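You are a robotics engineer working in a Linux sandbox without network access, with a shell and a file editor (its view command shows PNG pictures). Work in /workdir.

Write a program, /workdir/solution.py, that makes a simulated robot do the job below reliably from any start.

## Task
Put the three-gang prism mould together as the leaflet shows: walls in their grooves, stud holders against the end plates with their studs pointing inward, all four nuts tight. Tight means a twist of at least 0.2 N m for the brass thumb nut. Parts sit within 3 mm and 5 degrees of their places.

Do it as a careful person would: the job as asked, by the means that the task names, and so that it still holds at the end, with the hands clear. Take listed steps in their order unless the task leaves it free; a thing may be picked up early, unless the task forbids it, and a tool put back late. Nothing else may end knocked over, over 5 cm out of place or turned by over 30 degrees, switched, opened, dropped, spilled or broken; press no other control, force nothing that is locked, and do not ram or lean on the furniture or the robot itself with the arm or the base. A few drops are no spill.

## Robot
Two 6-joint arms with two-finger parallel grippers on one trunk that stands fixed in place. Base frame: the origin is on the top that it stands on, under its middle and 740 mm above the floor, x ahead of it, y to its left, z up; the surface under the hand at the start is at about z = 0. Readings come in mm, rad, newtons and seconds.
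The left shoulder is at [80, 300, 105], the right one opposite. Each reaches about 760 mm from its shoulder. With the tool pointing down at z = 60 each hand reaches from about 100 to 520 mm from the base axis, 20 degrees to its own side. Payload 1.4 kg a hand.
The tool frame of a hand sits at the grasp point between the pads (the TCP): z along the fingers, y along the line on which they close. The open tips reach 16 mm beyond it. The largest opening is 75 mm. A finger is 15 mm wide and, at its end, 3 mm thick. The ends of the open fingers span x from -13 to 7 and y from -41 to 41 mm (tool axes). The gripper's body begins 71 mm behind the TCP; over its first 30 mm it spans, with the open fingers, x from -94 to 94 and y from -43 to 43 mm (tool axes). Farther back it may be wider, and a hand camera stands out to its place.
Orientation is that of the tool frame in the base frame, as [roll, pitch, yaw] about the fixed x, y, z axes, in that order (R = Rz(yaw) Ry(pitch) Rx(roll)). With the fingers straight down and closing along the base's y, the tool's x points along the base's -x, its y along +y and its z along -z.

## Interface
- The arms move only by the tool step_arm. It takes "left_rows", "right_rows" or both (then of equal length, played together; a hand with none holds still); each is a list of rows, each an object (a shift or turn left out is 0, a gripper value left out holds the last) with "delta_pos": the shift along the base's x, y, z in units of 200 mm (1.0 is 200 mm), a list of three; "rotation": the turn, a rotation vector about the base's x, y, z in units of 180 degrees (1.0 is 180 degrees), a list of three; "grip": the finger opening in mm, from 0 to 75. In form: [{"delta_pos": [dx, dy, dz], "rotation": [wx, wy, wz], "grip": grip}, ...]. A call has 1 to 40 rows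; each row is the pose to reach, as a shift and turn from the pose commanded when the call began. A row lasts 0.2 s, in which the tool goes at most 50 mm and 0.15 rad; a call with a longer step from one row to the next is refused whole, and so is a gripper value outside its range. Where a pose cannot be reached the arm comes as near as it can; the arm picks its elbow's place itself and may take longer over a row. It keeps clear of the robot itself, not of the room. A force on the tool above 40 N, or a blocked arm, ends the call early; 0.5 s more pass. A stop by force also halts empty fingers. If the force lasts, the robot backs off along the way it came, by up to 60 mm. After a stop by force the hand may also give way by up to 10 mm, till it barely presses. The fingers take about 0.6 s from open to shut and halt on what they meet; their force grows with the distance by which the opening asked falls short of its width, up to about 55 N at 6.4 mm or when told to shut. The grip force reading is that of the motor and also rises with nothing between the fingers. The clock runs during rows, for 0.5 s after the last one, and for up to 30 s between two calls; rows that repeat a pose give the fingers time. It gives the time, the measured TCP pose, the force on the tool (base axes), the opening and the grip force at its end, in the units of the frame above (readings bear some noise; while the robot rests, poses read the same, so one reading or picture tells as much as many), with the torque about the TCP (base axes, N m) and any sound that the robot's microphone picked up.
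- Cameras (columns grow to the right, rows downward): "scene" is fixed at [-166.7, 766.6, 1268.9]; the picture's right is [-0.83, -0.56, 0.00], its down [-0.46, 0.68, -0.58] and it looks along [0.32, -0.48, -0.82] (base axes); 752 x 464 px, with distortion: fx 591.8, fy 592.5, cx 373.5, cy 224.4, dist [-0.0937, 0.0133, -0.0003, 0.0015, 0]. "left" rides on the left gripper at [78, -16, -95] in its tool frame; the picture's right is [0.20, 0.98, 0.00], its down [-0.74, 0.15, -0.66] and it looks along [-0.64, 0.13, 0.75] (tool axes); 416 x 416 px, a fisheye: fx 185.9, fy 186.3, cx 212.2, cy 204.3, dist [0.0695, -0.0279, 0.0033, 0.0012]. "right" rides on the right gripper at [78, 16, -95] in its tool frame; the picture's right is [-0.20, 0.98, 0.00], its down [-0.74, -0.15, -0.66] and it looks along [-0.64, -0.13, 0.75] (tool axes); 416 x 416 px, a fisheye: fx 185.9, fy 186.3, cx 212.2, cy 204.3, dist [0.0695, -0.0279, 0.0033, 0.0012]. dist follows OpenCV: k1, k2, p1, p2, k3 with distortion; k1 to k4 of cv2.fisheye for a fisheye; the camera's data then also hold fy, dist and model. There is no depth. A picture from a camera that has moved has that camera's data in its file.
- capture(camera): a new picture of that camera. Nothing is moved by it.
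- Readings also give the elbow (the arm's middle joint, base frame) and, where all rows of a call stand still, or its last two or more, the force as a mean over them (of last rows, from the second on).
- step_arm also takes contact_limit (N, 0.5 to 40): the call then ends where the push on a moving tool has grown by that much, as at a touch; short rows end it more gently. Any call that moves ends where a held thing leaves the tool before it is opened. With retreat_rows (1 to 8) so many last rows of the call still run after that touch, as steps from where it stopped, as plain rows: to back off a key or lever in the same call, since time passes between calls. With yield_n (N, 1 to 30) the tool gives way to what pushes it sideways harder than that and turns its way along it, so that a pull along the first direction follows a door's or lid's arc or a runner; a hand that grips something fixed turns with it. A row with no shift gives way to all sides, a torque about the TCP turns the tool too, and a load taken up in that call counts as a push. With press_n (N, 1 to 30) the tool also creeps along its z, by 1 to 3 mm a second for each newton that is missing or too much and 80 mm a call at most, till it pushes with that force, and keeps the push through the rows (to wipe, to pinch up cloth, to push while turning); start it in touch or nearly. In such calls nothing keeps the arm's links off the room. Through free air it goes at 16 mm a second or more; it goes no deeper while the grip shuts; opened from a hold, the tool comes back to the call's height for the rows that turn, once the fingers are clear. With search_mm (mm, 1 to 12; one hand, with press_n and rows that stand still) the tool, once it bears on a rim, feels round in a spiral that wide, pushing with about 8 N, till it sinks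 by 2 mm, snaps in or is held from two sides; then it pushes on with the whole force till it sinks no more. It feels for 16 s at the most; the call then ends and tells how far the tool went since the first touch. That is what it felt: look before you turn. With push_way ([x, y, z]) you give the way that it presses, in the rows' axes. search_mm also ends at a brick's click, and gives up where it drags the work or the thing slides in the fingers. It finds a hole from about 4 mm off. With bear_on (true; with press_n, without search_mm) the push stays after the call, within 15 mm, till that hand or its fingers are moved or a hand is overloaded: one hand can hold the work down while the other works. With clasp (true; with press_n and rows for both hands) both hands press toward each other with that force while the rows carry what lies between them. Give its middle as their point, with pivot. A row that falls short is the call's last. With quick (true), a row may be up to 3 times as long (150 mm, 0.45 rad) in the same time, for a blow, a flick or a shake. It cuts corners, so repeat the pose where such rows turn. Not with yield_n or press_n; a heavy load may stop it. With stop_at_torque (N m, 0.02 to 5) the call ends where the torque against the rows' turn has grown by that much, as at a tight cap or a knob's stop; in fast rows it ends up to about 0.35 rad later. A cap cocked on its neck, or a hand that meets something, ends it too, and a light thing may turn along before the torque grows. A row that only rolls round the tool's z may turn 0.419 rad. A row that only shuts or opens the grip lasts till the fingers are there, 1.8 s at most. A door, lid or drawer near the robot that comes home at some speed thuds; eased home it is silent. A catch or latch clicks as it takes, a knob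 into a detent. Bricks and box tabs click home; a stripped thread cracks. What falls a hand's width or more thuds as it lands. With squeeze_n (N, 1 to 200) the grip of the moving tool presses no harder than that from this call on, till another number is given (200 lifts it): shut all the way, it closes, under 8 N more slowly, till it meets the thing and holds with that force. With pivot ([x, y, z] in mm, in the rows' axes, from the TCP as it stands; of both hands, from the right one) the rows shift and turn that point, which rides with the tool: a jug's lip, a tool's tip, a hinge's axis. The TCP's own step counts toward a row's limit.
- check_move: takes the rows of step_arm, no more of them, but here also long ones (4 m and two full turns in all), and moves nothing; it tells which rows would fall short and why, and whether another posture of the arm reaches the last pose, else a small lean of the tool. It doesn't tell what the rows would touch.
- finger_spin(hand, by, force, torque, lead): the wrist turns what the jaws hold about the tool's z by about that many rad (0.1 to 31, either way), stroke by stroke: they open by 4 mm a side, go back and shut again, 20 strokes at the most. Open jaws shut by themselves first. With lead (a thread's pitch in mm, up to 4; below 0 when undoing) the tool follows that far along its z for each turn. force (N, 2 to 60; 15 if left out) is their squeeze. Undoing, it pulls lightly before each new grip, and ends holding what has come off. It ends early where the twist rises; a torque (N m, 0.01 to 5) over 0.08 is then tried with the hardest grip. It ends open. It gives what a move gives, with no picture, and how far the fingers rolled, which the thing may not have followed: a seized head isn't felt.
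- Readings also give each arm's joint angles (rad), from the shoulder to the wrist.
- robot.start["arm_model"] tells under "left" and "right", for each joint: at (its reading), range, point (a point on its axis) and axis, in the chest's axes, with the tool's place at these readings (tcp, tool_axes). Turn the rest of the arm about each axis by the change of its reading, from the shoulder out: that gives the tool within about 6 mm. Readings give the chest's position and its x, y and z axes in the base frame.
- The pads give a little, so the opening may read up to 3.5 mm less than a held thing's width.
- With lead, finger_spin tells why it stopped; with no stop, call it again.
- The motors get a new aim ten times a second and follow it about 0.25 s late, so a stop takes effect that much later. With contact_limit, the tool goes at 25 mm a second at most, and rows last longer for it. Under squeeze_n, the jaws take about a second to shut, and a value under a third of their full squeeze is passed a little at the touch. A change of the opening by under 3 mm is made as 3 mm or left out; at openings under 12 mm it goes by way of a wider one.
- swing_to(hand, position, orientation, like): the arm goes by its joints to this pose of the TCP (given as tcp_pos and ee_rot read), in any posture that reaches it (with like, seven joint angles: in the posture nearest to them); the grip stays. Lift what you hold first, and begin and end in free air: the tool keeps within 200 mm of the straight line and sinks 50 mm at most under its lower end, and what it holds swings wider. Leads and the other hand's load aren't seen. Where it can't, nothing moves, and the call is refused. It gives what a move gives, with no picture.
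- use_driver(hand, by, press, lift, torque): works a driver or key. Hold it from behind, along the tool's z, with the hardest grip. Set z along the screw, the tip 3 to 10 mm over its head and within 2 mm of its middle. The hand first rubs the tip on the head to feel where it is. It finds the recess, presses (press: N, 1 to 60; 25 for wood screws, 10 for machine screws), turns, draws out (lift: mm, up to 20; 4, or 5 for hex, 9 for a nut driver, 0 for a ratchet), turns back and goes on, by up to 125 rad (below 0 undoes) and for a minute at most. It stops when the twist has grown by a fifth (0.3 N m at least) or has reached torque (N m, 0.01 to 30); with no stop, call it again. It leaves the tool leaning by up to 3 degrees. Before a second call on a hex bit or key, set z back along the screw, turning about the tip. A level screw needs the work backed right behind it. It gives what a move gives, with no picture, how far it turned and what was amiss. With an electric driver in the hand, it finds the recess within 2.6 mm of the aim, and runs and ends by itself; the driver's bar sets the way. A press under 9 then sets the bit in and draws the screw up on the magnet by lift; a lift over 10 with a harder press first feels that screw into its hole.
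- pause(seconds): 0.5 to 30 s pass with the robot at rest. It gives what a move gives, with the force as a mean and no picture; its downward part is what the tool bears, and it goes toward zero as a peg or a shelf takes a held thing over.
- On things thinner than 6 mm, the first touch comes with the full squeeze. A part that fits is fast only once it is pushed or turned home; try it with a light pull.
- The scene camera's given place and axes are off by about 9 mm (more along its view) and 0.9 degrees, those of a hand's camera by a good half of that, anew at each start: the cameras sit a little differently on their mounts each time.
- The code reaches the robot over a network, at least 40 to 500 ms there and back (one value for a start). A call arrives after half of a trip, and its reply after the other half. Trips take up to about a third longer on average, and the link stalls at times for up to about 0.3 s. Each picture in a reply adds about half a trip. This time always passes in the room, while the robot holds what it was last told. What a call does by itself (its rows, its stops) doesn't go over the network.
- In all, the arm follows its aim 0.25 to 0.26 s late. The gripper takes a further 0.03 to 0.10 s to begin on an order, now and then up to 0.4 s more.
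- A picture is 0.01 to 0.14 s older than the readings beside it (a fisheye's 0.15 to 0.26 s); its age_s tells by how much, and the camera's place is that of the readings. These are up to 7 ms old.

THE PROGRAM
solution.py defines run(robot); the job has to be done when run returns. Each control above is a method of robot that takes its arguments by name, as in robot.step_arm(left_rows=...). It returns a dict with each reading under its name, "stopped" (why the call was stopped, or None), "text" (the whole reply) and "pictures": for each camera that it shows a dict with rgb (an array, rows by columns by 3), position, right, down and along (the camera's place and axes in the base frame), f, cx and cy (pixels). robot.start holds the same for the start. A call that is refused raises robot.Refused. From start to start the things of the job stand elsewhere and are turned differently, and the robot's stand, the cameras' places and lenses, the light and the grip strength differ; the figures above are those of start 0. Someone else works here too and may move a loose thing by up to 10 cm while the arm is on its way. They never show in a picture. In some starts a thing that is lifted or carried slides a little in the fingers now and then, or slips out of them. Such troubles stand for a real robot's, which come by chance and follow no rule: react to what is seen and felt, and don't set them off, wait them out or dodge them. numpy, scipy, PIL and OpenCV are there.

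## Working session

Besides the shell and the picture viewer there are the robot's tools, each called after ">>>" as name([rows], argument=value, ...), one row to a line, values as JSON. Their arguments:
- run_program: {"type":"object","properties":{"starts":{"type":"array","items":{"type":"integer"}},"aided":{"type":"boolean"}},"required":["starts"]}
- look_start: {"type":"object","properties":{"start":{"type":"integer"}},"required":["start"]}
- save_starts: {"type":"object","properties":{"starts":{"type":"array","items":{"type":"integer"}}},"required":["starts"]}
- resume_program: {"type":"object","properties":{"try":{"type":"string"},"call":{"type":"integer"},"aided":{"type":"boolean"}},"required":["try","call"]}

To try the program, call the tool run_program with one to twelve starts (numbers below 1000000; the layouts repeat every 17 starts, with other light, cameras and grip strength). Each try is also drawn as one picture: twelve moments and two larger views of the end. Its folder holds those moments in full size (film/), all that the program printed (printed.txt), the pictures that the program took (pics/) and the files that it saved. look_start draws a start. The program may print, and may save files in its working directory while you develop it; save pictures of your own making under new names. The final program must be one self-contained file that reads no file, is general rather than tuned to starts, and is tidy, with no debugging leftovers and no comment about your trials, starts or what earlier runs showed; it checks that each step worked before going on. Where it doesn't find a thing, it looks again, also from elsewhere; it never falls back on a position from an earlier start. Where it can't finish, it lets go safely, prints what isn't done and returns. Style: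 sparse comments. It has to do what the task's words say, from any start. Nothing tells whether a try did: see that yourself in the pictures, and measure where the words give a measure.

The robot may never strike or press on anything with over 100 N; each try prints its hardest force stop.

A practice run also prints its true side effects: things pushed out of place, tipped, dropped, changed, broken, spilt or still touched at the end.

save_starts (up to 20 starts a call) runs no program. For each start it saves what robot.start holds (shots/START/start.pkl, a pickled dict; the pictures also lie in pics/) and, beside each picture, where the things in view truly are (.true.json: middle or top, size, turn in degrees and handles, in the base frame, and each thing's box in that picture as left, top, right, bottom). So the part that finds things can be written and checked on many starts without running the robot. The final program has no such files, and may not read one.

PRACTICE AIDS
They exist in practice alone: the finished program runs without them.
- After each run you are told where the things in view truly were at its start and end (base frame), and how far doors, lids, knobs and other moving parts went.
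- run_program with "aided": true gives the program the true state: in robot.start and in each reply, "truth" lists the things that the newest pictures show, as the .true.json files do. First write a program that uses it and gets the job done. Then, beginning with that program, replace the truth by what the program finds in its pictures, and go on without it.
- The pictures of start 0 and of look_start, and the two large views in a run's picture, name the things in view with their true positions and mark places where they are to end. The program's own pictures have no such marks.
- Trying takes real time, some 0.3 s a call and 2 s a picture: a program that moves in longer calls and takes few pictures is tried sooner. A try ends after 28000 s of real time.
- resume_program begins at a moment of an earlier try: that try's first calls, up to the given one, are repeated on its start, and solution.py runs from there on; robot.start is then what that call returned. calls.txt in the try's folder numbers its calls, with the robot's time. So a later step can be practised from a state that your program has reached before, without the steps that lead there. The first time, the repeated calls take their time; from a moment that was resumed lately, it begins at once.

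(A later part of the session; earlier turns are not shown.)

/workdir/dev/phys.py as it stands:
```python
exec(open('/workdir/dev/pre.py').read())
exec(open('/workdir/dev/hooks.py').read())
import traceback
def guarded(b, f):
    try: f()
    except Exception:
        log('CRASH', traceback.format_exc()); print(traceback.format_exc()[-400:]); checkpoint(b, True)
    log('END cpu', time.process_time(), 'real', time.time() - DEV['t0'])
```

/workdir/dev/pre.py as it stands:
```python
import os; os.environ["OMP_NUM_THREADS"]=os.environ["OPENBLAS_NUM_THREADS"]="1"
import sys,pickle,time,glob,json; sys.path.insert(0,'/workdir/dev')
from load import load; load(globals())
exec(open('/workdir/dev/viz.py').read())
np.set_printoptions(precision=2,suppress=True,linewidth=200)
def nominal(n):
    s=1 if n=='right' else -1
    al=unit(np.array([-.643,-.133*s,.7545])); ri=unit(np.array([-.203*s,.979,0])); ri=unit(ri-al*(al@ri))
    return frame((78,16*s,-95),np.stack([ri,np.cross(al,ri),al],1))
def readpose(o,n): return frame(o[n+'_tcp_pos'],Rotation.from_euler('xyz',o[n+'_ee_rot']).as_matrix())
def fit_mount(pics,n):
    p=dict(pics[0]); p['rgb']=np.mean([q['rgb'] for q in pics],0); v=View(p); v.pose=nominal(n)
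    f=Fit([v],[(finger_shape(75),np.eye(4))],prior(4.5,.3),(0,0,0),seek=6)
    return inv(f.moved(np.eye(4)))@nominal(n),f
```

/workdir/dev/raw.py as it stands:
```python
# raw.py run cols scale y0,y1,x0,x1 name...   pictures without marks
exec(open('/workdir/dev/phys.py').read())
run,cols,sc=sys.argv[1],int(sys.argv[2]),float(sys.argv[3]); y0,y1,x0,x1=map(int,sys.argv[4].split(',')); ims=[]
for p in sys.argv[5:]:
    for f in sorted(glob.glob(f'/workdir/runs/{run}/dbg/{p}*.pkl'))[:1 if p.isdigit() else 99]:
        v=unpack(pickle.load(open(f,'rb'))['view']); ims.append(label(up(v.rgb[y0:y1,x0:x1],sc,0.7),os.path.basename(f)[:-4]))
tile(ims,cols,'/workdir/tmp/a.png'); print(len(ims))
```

View /workdir/tmp/a.png

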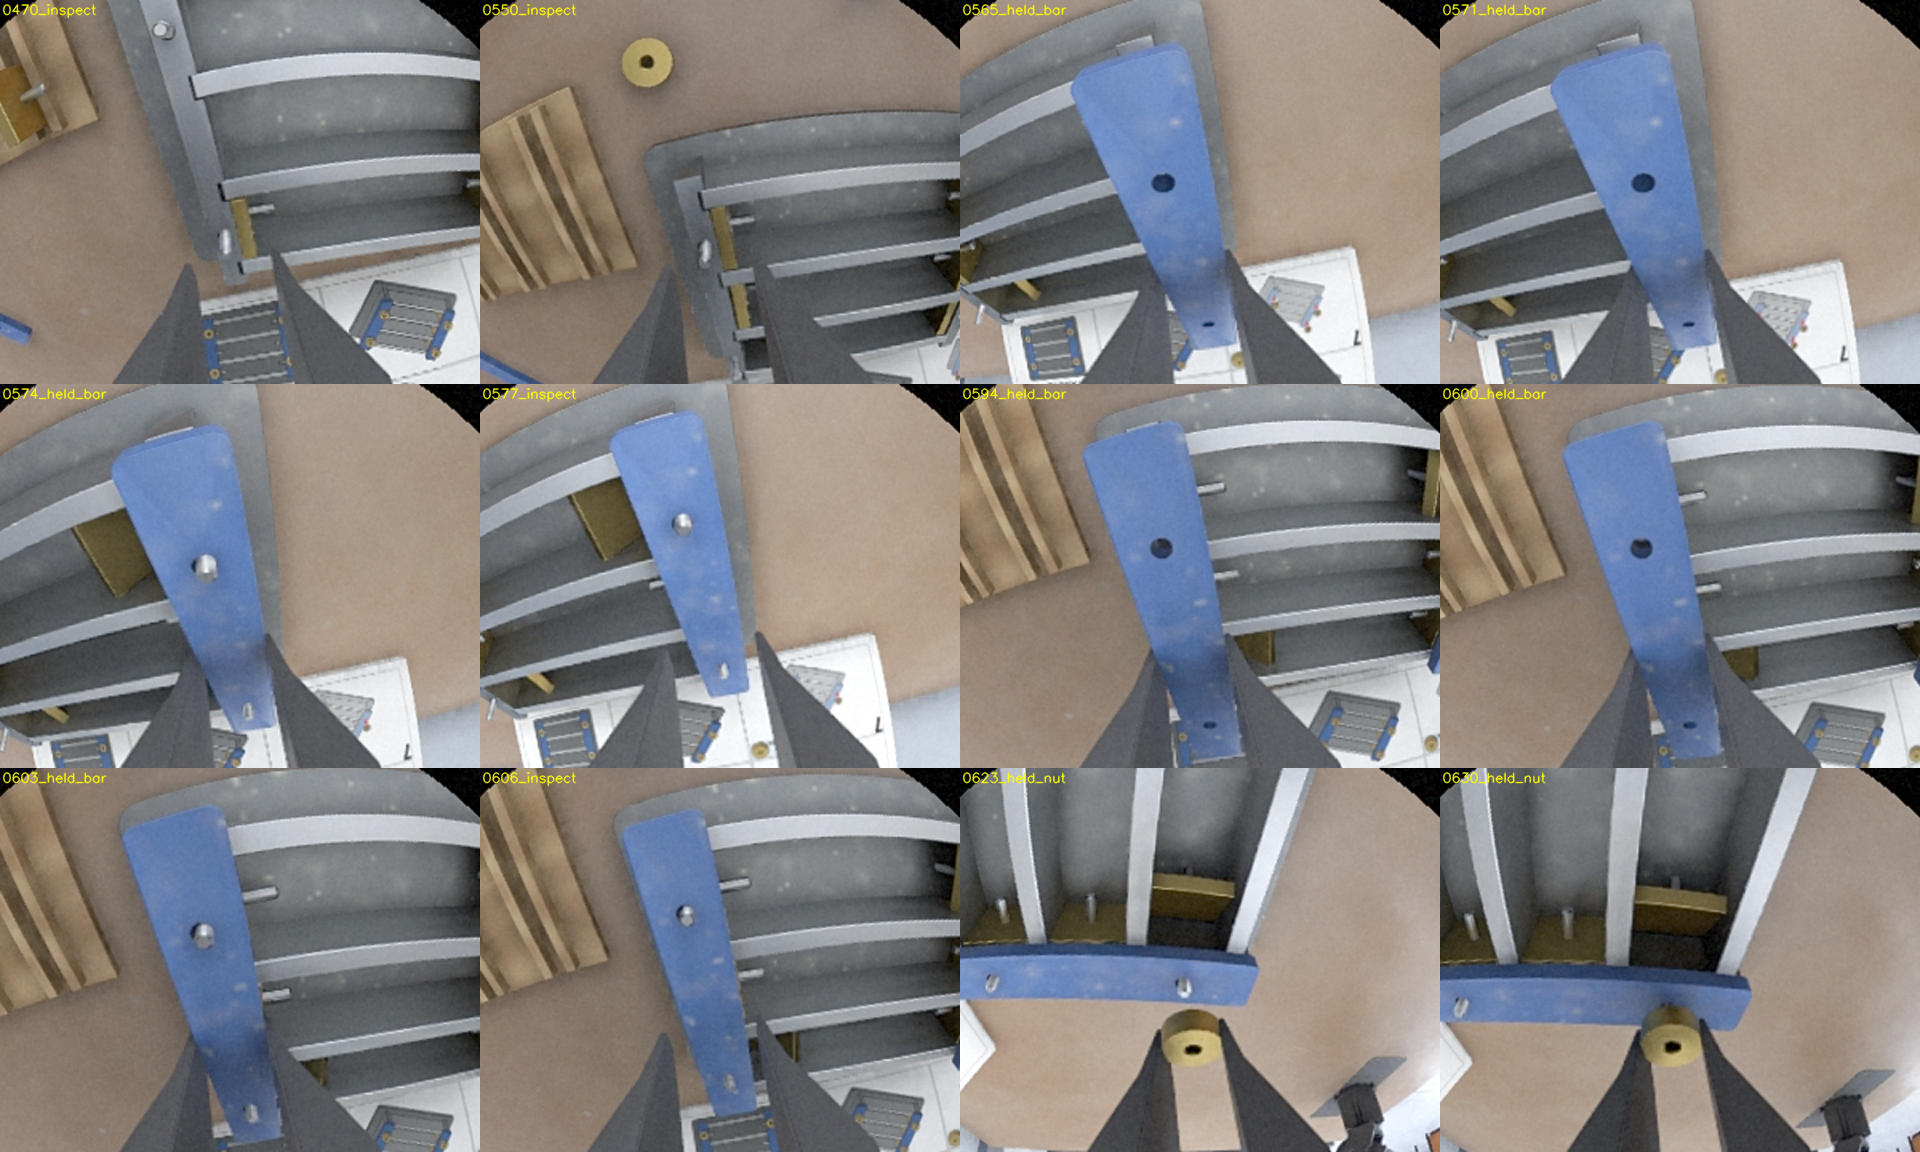

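```bash
cd /workdir; ls runs/033_start45/dbg | grep -E "^0(4[7-9]|5[0-5]).*(mould|inspect).*jpg" | tr '\n' ' '; python3 dev/raw.py 033_start45 4 2 100,290,90,330 0470 0490 0493 0499 0503 0509 0525 0528 0534 0538 0543 0550;  sed -n '/^\[470 /,/^\[551 /p' runs/033_start45/log.txt | grep -v "held \|sight\|review\|mould" | cut -c1-150
```

```text
0470_inspect.jpg 0470_mould.jpg 0487_mould.jpg 0490_mould.jpg 0493_mould.jpg 0499_mould.jpg 0504_mould.jpg 0509_inspect.jpg 0509_mould.jpg 0525_mould.jpg 0528_mould.jpg 0534_mould.jpg 0538_mould.jpg 0543_mould.jpg 0550_inspect.jpg 0550_mould.jpg 11
[470 893s] INSPECT holder [-0.18  0.08  0.22] [-0.02 -0.06  0.02] 0.90 61.95
[470 893s] CHECKPOINT 470
[470 893s] PLAN holder 1.47 right [ 344.59 -354.32    8.  ] [ 0.1   0.   -0.99] [ 409.65 -123.37   10.  ] True [1.47 1.47]
[471 895s] route right 4 0.70
[476 902s]   reach [ 0.14  0.07  0.01 -0.1  -0.1   0.03]
[480 907s]   reach [-0.39  1.52  0.3   0.04  0.08  0.16]
[481 907s] before closing [ 0.59 -0.28  0.6 ]
[482 909s] closed 7.40 49.90
[483 911s]   reach [ 0.16 -0.47  0.98  0.01 -0.19 -0.09]
[484 911s] route right 4 0.43
[487 916s] OFFSET [-0.94 -0.17  1.83] [-0.47  0.84 -0.25] [ 0.2 -0.9 -1.3]
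[489 920s]   reach [-0.69 -2.17 -0.07 -0.26  0.28 -0.35]
[490 920s] OFFSET [ 2.7   0.03 -0.33] [ 0.23 -0.15  0.5 ] [ 2.8  1.7 -2.1]
[492 923s]   reach [ 0.94  1.09  1.43  0.37 -0.03  0.18]
[493 923s] OFFSET [-1.11  0.47 -1.78] [-0.94 -0.69 -0.26] [4.  2.5 0.3]
[495 927s]   reach [ 1.47  0.13  1.4   0.22 -0.43 -0.02]
[496 932s] DIP 55.00 [-1.82 -0.17 26.32  0.48  0.34  0.1 ] [ 1.7  1.6 -0.6]
[499 941s] OFFSET [-1.66  0.15  2.03] [-0.15 -0.06 -0.35] [ 0.9  0.1 -1.6]
[499 941s] RESULT holder 0 0 [-1.66  0.15  2.03] [-0.15 -0.06 -0.35]
[499 941s] STAND [-1.66  0.15  2.03] [-0.15 -0.06 -0.35] -1.66
[501 945s]   reach [ 0.9   0.43  3.11  0.22 -0.43 -0.03]
[502 947s]   reach [ 0.95  1.05  2.21  0.1  -0.38  0.23]
[505 951s]   reach [ 0.62 -0.91  1.13  0.01 -0.14 -0.3 ]
[506 956s] PINCH 21.40
[508 960s]   reach [-0.3   1.44  2.55  0.17 -0.38  0.08]
[509 960s] INSPECT holder [-0.39  0.04  0.1 ] [-0.04  0.03  0.17] 0.85 61.95
[509 960s] CHECKPOINT 509
[509 960s] PLAN holder 1.34 right [ 350.13 -233.57    8.  ] [ 0.  0. -1.] [ 359.73 -120.56   10.  ] True [1.34]
[510 961s] route right 2 5.53
[513 965s]   reach [-0.19  0.18  0.28  0.21  0.23  0.09]
[517 970s]   reach [ 0.14 -0.02  0.59 -0.04 -0.39 -0.14]
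[518 970s] before closing [ 0.12 -0.19  0.34]
[519 972s] closed 7.40 50.00
[520 974s]   reach [ 1.33  0.51  1.02  0.04 -0.23 -0.07]
[521 974s] route right 4 1.50
[525 982s] OFFSET [ 1.33 -0.54  0.18] [ 0.28  0.39 -0.15] [-2.3 -1.8 -1.9]
[527 985s]   reach [ 2.19 -0.91  1.06  0.03 -0.59 -0.16]
[528 985s] OFFSET [-0.1   1.88 -0.91] [ 0.81 -0.36 -0.21] [ 0.5 -0.3 -2.7]
[530 989s]   reach [ 0.77  1.27  2.79  0.51 -0.08 -0.18]
[531 993s] DIP -55.00 [ 0.35  0.98 28.41  0.    0.17 -0.06] [-2.2 -1.6 -1. ]
[534 1002s] OFFSET [2.69 0.43 4.26] [-1.37 -0.06  0.93] [-0.9 -0.8 -1.1]
[534 1002s] RESULT holder 0 0 [2.69 0.43 4.26] [-1.37 -0.06  0.93]
[535 1004s]   reach [ 0.32  0.64  0.05 -0.04  0.08 -0.02]
[538 1014s] OFFSET [0.32 0.31 4.88] [ 0.35 -0.52 -0.15] [-0.7 -0.6  0. ]
[538 1014s] RESULT holder 0 1 [0.32 0.31 4.88] [ 0.35 -0.52 -0.15]
[538 1014s] STAND [0.32 0.31 4.88] [ 0.35 -0.52 -0.15] 0.32
[540 1017s]   reach [ 0.64  0.67  2.45  0.22 -0.32 -0.05]
[541 1019s]   reach [-0.82  0.83  0.82  0.29 -0.11 -0.01]
[546 1026s]   reach [ 0.94  0.67  0.03  0.07 -0.3   0.02]
[547 1032s] PINCH 21.40
[549 1035s]   reach [-0.11  0.65  1.32  0.22 -0.26  0.07]
[550 1035s] INSPECT holder [-0.7  -0.01 -0.11] [-0.03  0.02  0.22] 0.89 55.95
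[550 1035s] CHECKPOINT 550
[550 1035s] PLAN bar 5.15 right [ 197.83 -532.67    0.  ] [ 0.31  0.   -0.95] [418.95  41.87  50.  ] True [5.15 5.23]
[551 1036s] route right 4 5.48
```

View /workdir/tmp/a.png

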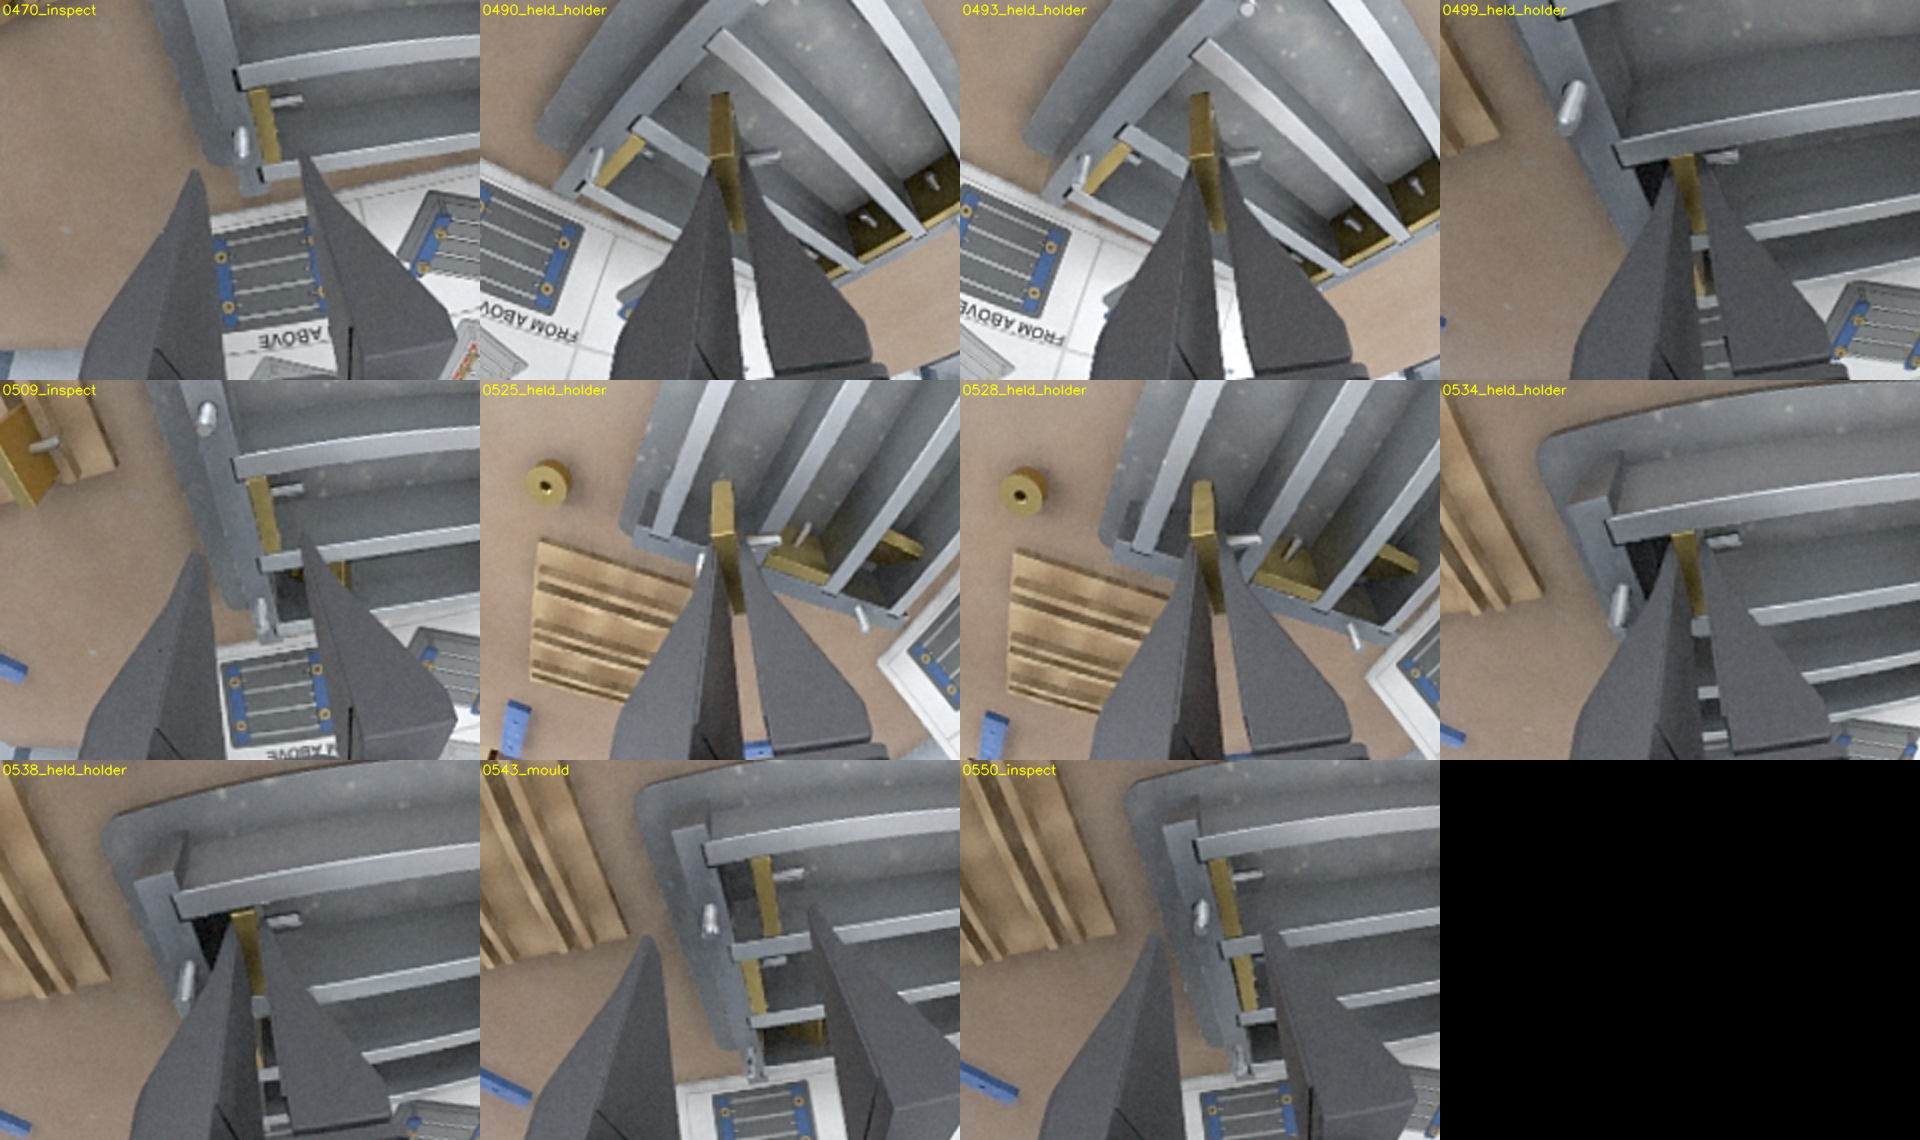

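View /workdir/runs/033_start42/film.png

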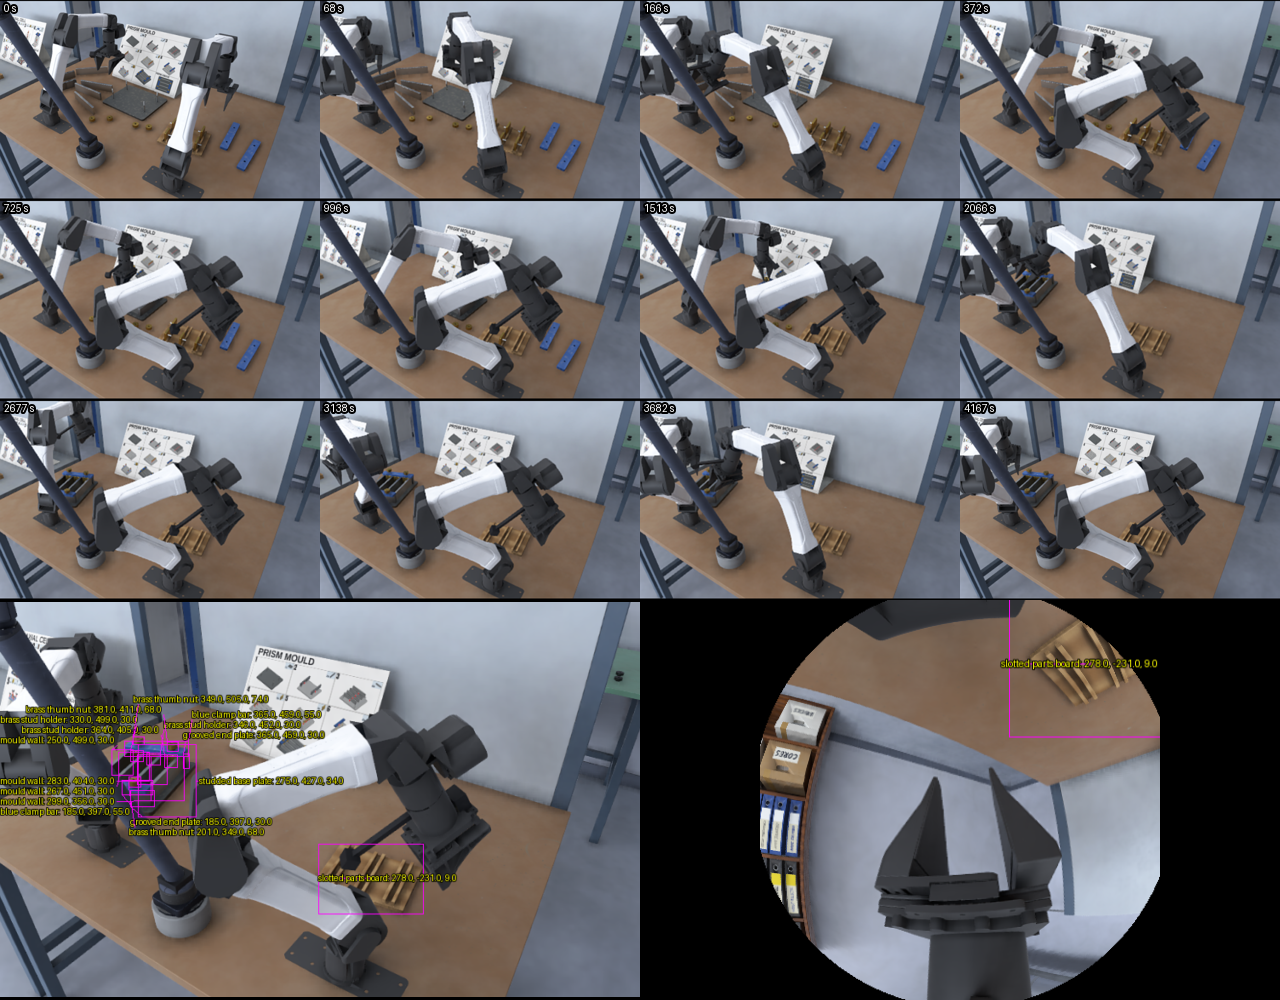

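```bash
cd /workdir; sed -n '/PLAN nut/,$p' runs/033_start42/log.txt | grep -v "held \|sight\|review\|STROKE\|  reach\|weighed\|explore\|route" | cut -c1-190 | sed -n '60,150p'; sed -n '500,510p' runs/033_start45/calls.txt | cut -c1-250
```

```text
[880 1615s] CHECKPOINT 880
[880 1615s] PLAN nut 2.06 left [229.02 -22.38   0.  ] [ 0.1   0.   -0.99] [324.87   1.07  60.  ] True [2.06 2.13]
[889 1627s] before closing [ 0.55 -0.15  0.45]
[890 1628s] closed 24.40 60.10
[896 1638s] mould [-0.7   0.85  1.6 ] [-0.23 -0.13 -0.12] 0.86 327.47
[896 1638s] OFFSET [-1.05  1.22 -6.29] [ 0.65 -0.88  0.03] [ 2.9 -4.1  0.4]
[898 1640s] mould [ 0.49  0.39 -0.62] [-0.18  0.2   0.08] 0.83 326.82
[898 1640s] OFFSET [ 0.05  0.64 18.83] [-0.09  0.13  0.16] [-0.7  1.1  0.1]
[900 1643s] mould [ 0.49  0.23 -0.16] [0.07 0.14 0.07] 0.85 318.59
[900 1643s] OFFSET [-1.25 -0.23 11.63] [-0.2  -0.26 -0.1 ] [-0.1  0.   1.3]
[902 1645s] mould [ 0.23  0.13 -0.11] [-0.02 -0.01  0.02] 0.87 318.08
[902 1645s] OFFSET [0.26 0.79 9.63] [ 0.14  0.11 -0.19] [-0.1 -1.   1. ]
[905 1652s] mould [ 0.1   0.25 -0.46] [ 0.22  0.04 -0.  ] 0.88 313.76
[905 1652s] OFFSET [-0.35  0.36  7.31] [-0.13  0.46 -0.65] [-0.6  0.7 -0.4]
[905 1652s] RESULT nut 0 [-0.35  0.36  7.31] [-0.13  0.46 -0.65]
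[907 1657s] PULL 0.88 [-0.8 -0.3 -4.5] 10
[910 1660s] CHECKPOINT 910
[910 1660s] TIGHTEN left 3.14 [ 0.1   0.   -0.99]
[913 1668s] mould [1.08 1.91 0.2 ] [-0.06  0.33  0.05] 0.86 315.77
[913 1668s] nut height [0.   0.12 6.33] 0.97 52.36
[916 1671s] mould [ 0.09 -0.16  0.72] [-0.12  0.06  0.02] 0.83 311.74
[916 1671s] nut height [-0.09  0.03  6.65] 0.95 53.13
[934 1718s] mould [-0.2  -0.35  0.07] [ 0.02 -0.01 -0.08] 0.86 308.62
[934 1718s] nut height [-0.23  0.08  3.78] 0.93 52.21
[952 1766s] mould [0.41 0.4  0.04] [-0.04  0.03  0.14] 0.84 302.65
[952 1766s] nut height [-0.14  0.02  1.31] 0.94 52.19
[954 1772s] STOPPED stopped in row 10 (left hand): the torque grew by the amount asked; the commanded pose is now the measured one
[954 1772s] TEXT stopped in row 10 (left hand): the torque grew by the amount asked; the commanded pose is now the measured one
[959 1778s] mould [-0.08 -0.06  0.2 ] [ 0.1  -0.15 -0.02] 0.86 309.52
[959 1778s] nut height [-0.18  0.09  0.67] 0.99 52.15
[968 1789s] SNUG 0.34 [0.   0.2  0.33 0.37 0.42 0.42 0.55] -0.27 [-7.1  5.3 -0.2] 24.40 59.80
[970 1792s] CHECKPOINT 970
[970 1792s] PLAN nut 3.69 left [247.89 -78.79   0.  ] [ 0.31  0.   -0.95] [424.79  -2.83  60.  ] True [3.69]
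[980 1804s] before closing [0.34 0.23 2.3 ]
[981 1805s] closed 24.10 60.40
[986 1813s] mould [2.4  2.64 0.99] [-0.32  0.55  0.07] 0.88 562.43
[986 1813s] OFFSET [-2.2   0.64  0.7 ] [-1.03 -0.38  0.14] [-5.5  3.8 -2.6]
[988 1816s] mould [-0.05 -0.28 -0.12] [-0.07  0.04 -0.01] 0.87 534.62
[988 1816s] OFFSET [ 0.81 -1.44 18.82] [-0.39 -0.01 -0.1 ] [-0.4 -0.8  1.2]
[990 1818s] mould [-0.09  0.22 -0.32] [ 0.05  0.05 -0.04] 0.87 512.77
[990 1818s] OFFSET [-0.76  2.16  9.08] [-0.33 -0.43  0.01] [-3.4  1.  -1.3]
[992 1821s] mould [-0.06  0.02  0.11] [ 0.06 -0.01  0.  ] 0.87 515.68
[992 1821s] OFFSET [-1.19  1.66 11.35] [-0.36 -0.16  0.17] [-0.3 -1.1  1.5]
[994 1823s] mould [ 0.11  0.06 -0.02] [-0.04 -0.01 -0.  ] 0.87 517.21
[994 1823s] OFFSET [1.27 0.02 9.39] [ 0.33 -0.05 -0.08] [-2.5  1.3  1.2]
[996 1826s] mould [-0.11 -0.19 -0.13] [-0.    0.01 -0.07] 0.90 513.72
[996 1826s] OFFSET [ 0.73 -1.03  9.32] [0.3  0.08 0.03] [-5.6  2.9 -1. ]
[999 1833s] mould [-1.11 -1.09  0.04] [ 0.03  0.   -0.1 ] 0.87 499.93
[999 1833s] OFFSET [ 0.58 -1.15  9.45] [-0.22  1.12 -0.71] [-0.9  0.9 -0.3]
[999 1833s] RESULT nut 0 [ 0.58 -1.15  9.45] [-0.22  1.12 -0.71]
[1002 1836s] mould [0.56 0.36 1.05] [-0.3   0.51 -0.24] 0.87 560.13
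[1002 1836s] OFFSET [-0.63 -0.53  0.26] [-0.91  0.19  0.3 ] [-3.8  3.5 -1.6]
[1004 1838s] mould [ 1.19  2.01 -0.48] [-0.08  0.23  0.27] 0.87 535.60
[1004 1838s] OFFSET [-2.22  0.8  17.69] [-0.75 -0.23 -0.39] [ 5.  -4.1  1.6]
[1006 1841s] mould [ 0.44 -0.08 -0.  ] [ 0.04 -0.09 -0.  ] 0.89 527.51
[1006 1841s] OFFSET [ 0.19  0.32 12.06] [0.21 0.19 0.18] [-0.6 -0.4  0.3]
[1009 1848s] mould [-0.54 -0.48  0.02] [ 0.04  0.   -0.06] 0.87 510.01
[1009 1848s] OFFSET [-1.19  1.1   8.47] [-6.65 -1.56 -0.58] [-0.3  0.  -0.1]
[1009 1848s] RESULT nut 1 [-1.19  1.1   8.47] [-6.65 -1.56 -0.58]
[1011 1852s] PULL 5.63 [-8.4  6.5 -3.7] 7
[1014 1860s] mould [ 6.87 -1.38  3.76] [-0.13  0.2  -0.09] 0.86 386.99
[1014 1860s] OFFSET [-31.04 -41.4    5.53] [-10.59   7.3    0.11] [-7.6  5.2 -4.9]
[1016 1861s] mould [ 1.8  -1.19  3.76] [-0.02  0.61 -0.32] 0.90 411.94
[1016 1861s] OFFSET [-23.72 -31.1   -1.39] [-7.85  5.18  0.28] [ 1.6 -0.6 -1.2]
[1020 1866s] mould [ 3.21 -0.11  3.1 ] [-0.1   0.56 -0.18] 0.88 408.64
[1020 1866s] OFFSET [-25.02 -32.36  -4.93] [-8.11  4.98  0.42] [-8.8  6.3 -6.3]
[1022 1869s] mould [ 2.06 -0.24  1.74] [-0.02  0.1   0.05] 0.89 385.51
[1022 1869s] OFFSET [-26.92 -38.31   3.46] [-7.69  5.16 -0.1 ] [ 5.  -3.1 -1.2]
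[1024 1871s] mould [-1.69  0.77 -2.59] [0.3  0.27 0.  ] 0.86 373.89
[1024 1871s] OFFSET [-30.57 -42.71  18.18] [-9.22  6.71 -0.22] [ 4.9 -5.2 -1.5]
[1026 1874s] mould [-1.19 -1.34  1.24] [0.31 0.13 0.6 ] 0.49 317.10
[1026 1874s] mould [ 4.91 -3.32  7.94] [-0.81 -0.89  0.07] 0.85 344.53
[1026 1874s] OFFSET [-33.74 -50.19  27.48] [-12.25   8.36  -0.07] [-7.   4.9 -4.4]
[1028 1876s] mould [-1.76  0.52 -2.86] [ 0.28  0.22 -0.18] 0.86 338.04
[1028 1876s] OFFSET [-35.03 -51.17   6.35] [-10.34   7.36  -0.13] [-10.7   8.6  -6. ]
[1030 1879s] mould [1.1  0.63 0.77] [-0.1   0.22 -0.11] 0.87 352.36
[1030 1879s] OFFSET [-34.13 -47.61   0.46] [-9.79  6.49 -0.18] [-4.4  2.5 -3.7]
[1033 1886s] mould [-5.25  3.05 -5.53] [-0.03 -0.25  0.35] 0.86 395.46
[1033 1886s] OFFSET [-23.03 -29.57   0.59] [-5.99  4.46 -0.73] [-9.4  5.9 -4.5]
[1033 1886s] RESULT nut 2 [-23.03 -29.57   0.59] [-5.99  4.46 -0.73]
[1038 1893s] mould [ 3.91 -1.02  4.65] [-0.18  0.41 -0.25] 0.88 398.81
[1038 1893s] OFFSET [-27.45 -38.92  -3.52] [-8.99  6.36 -0.03] [-7.   5.7 -6.3]
[1042 1898s] mould [ 3.21 -0.91  4.76] [-0.2   0.33 -0.16] 0.88 402.28
[1042 1898s] OFFSET [-26.21 -35.42   1.63] [-9.03  5.85 -0.05] [-7.3  6.8 -5.1]
[1044 1900s] mould [ 3.42 -1.61  4.25] [ 0.08  0.51 -0.24] 0.84 391.08
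[1044 1900s] OFFSET [-30.21 -41.06   1.09] [-10.09   6.77   0.33] [ 2.1 -1.7 -0.7]
[1046 1902s] mould [ 4.42 -1.11  1.99] [-0.18  0.06 -0.04] 0.89 341.08
[1046 1902s] OFFSET [-36.59 -49.84   2.97] [-10.19   7.23  -0.15] [-13.2   9.6  -9.6]
[1048 1905s] mould [ 1.16 -0.18  0.77] [-0.11 -0.06  0.18] 0.87 335.37
[1048 1905s] OFFSET [-35.73 -51.13  12.53] [-11.33   7.76  -0.25] [-11.    7.6  -8.1]
[1050 1908s] mould [-1.57  0.98 -1.96] [-0.3  -0.21  0.06] 0.86 349.48
500 942.7 s step_arm
501 944.9 s step_arm
502 946.7 s step_arm
503 947.9 s step_arm
504 948.2 s capture
505 950.7 s step_arm
506 956.5 s step_arm
507 957.5 s step_arm
508 959.7 s step_arm
509 960.0 s capture
510 961.4 s step_arm
```

```bash
cd /workdir; ls; wc -l src/*.py; ls runs | tail -20; cat dev/full.sh dev/res.sh; cat dev/phys.py | head -80
```

```text
dev
pics
runs
shots
solution.py
src
start0
tmp
   169 src/a_geometry.py
   179 src/b_shapes.py
   308 src/c_view.py
   149 src/cc_hunt.py
   180 src/d_arm.py
   128 src/e_plan.py
   220 src/f_bench.py
   329 src/fa_survey.py
   343 src/g_handle.py
   293 src/h_job.py
  2298 total
028_start29
028_start31
029_start34
029_start36
030_start34
030_start36
031_start34
032_start37
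032_start38
032_start39
032_start40
033_start41
033_start42
033_start43
033_start44
033_start45
033_start46
033_start47
033_start48
033_start49
#!/bin/bash
cat > /workdir/solution.py <<EOF
exec(open('/workdir/dev/phys.py').read())
def run(robot):
    remember(robot); b = Job(Spy(robot))
    guarded(b, b.work)
EOF
#!/bin/bash
# res.sh run call [python statement]
cat > /workdir/solution.py <<EOF
exec(open('/workdir/dev/phys.py').read())
def run(robot):
    b = resume(Job, robot, '$1', $2)
    guarded(b, lambda: ${3:-b.assemble()})
EOF
exec(open('/workdir/dev/pre.py').read())
exec(open('/workdir/dev/hooks.py').read())
import traceback
def guarded(b, f):
    try: f()
    except Exception:
        log('CRASH', traceback.format_exc()); print(traceback.format_exc()[-400:]); checkpoint(b, True)
    log('END cpu', time.process_time(), 'real', time.time() - DEV['t0'])
```

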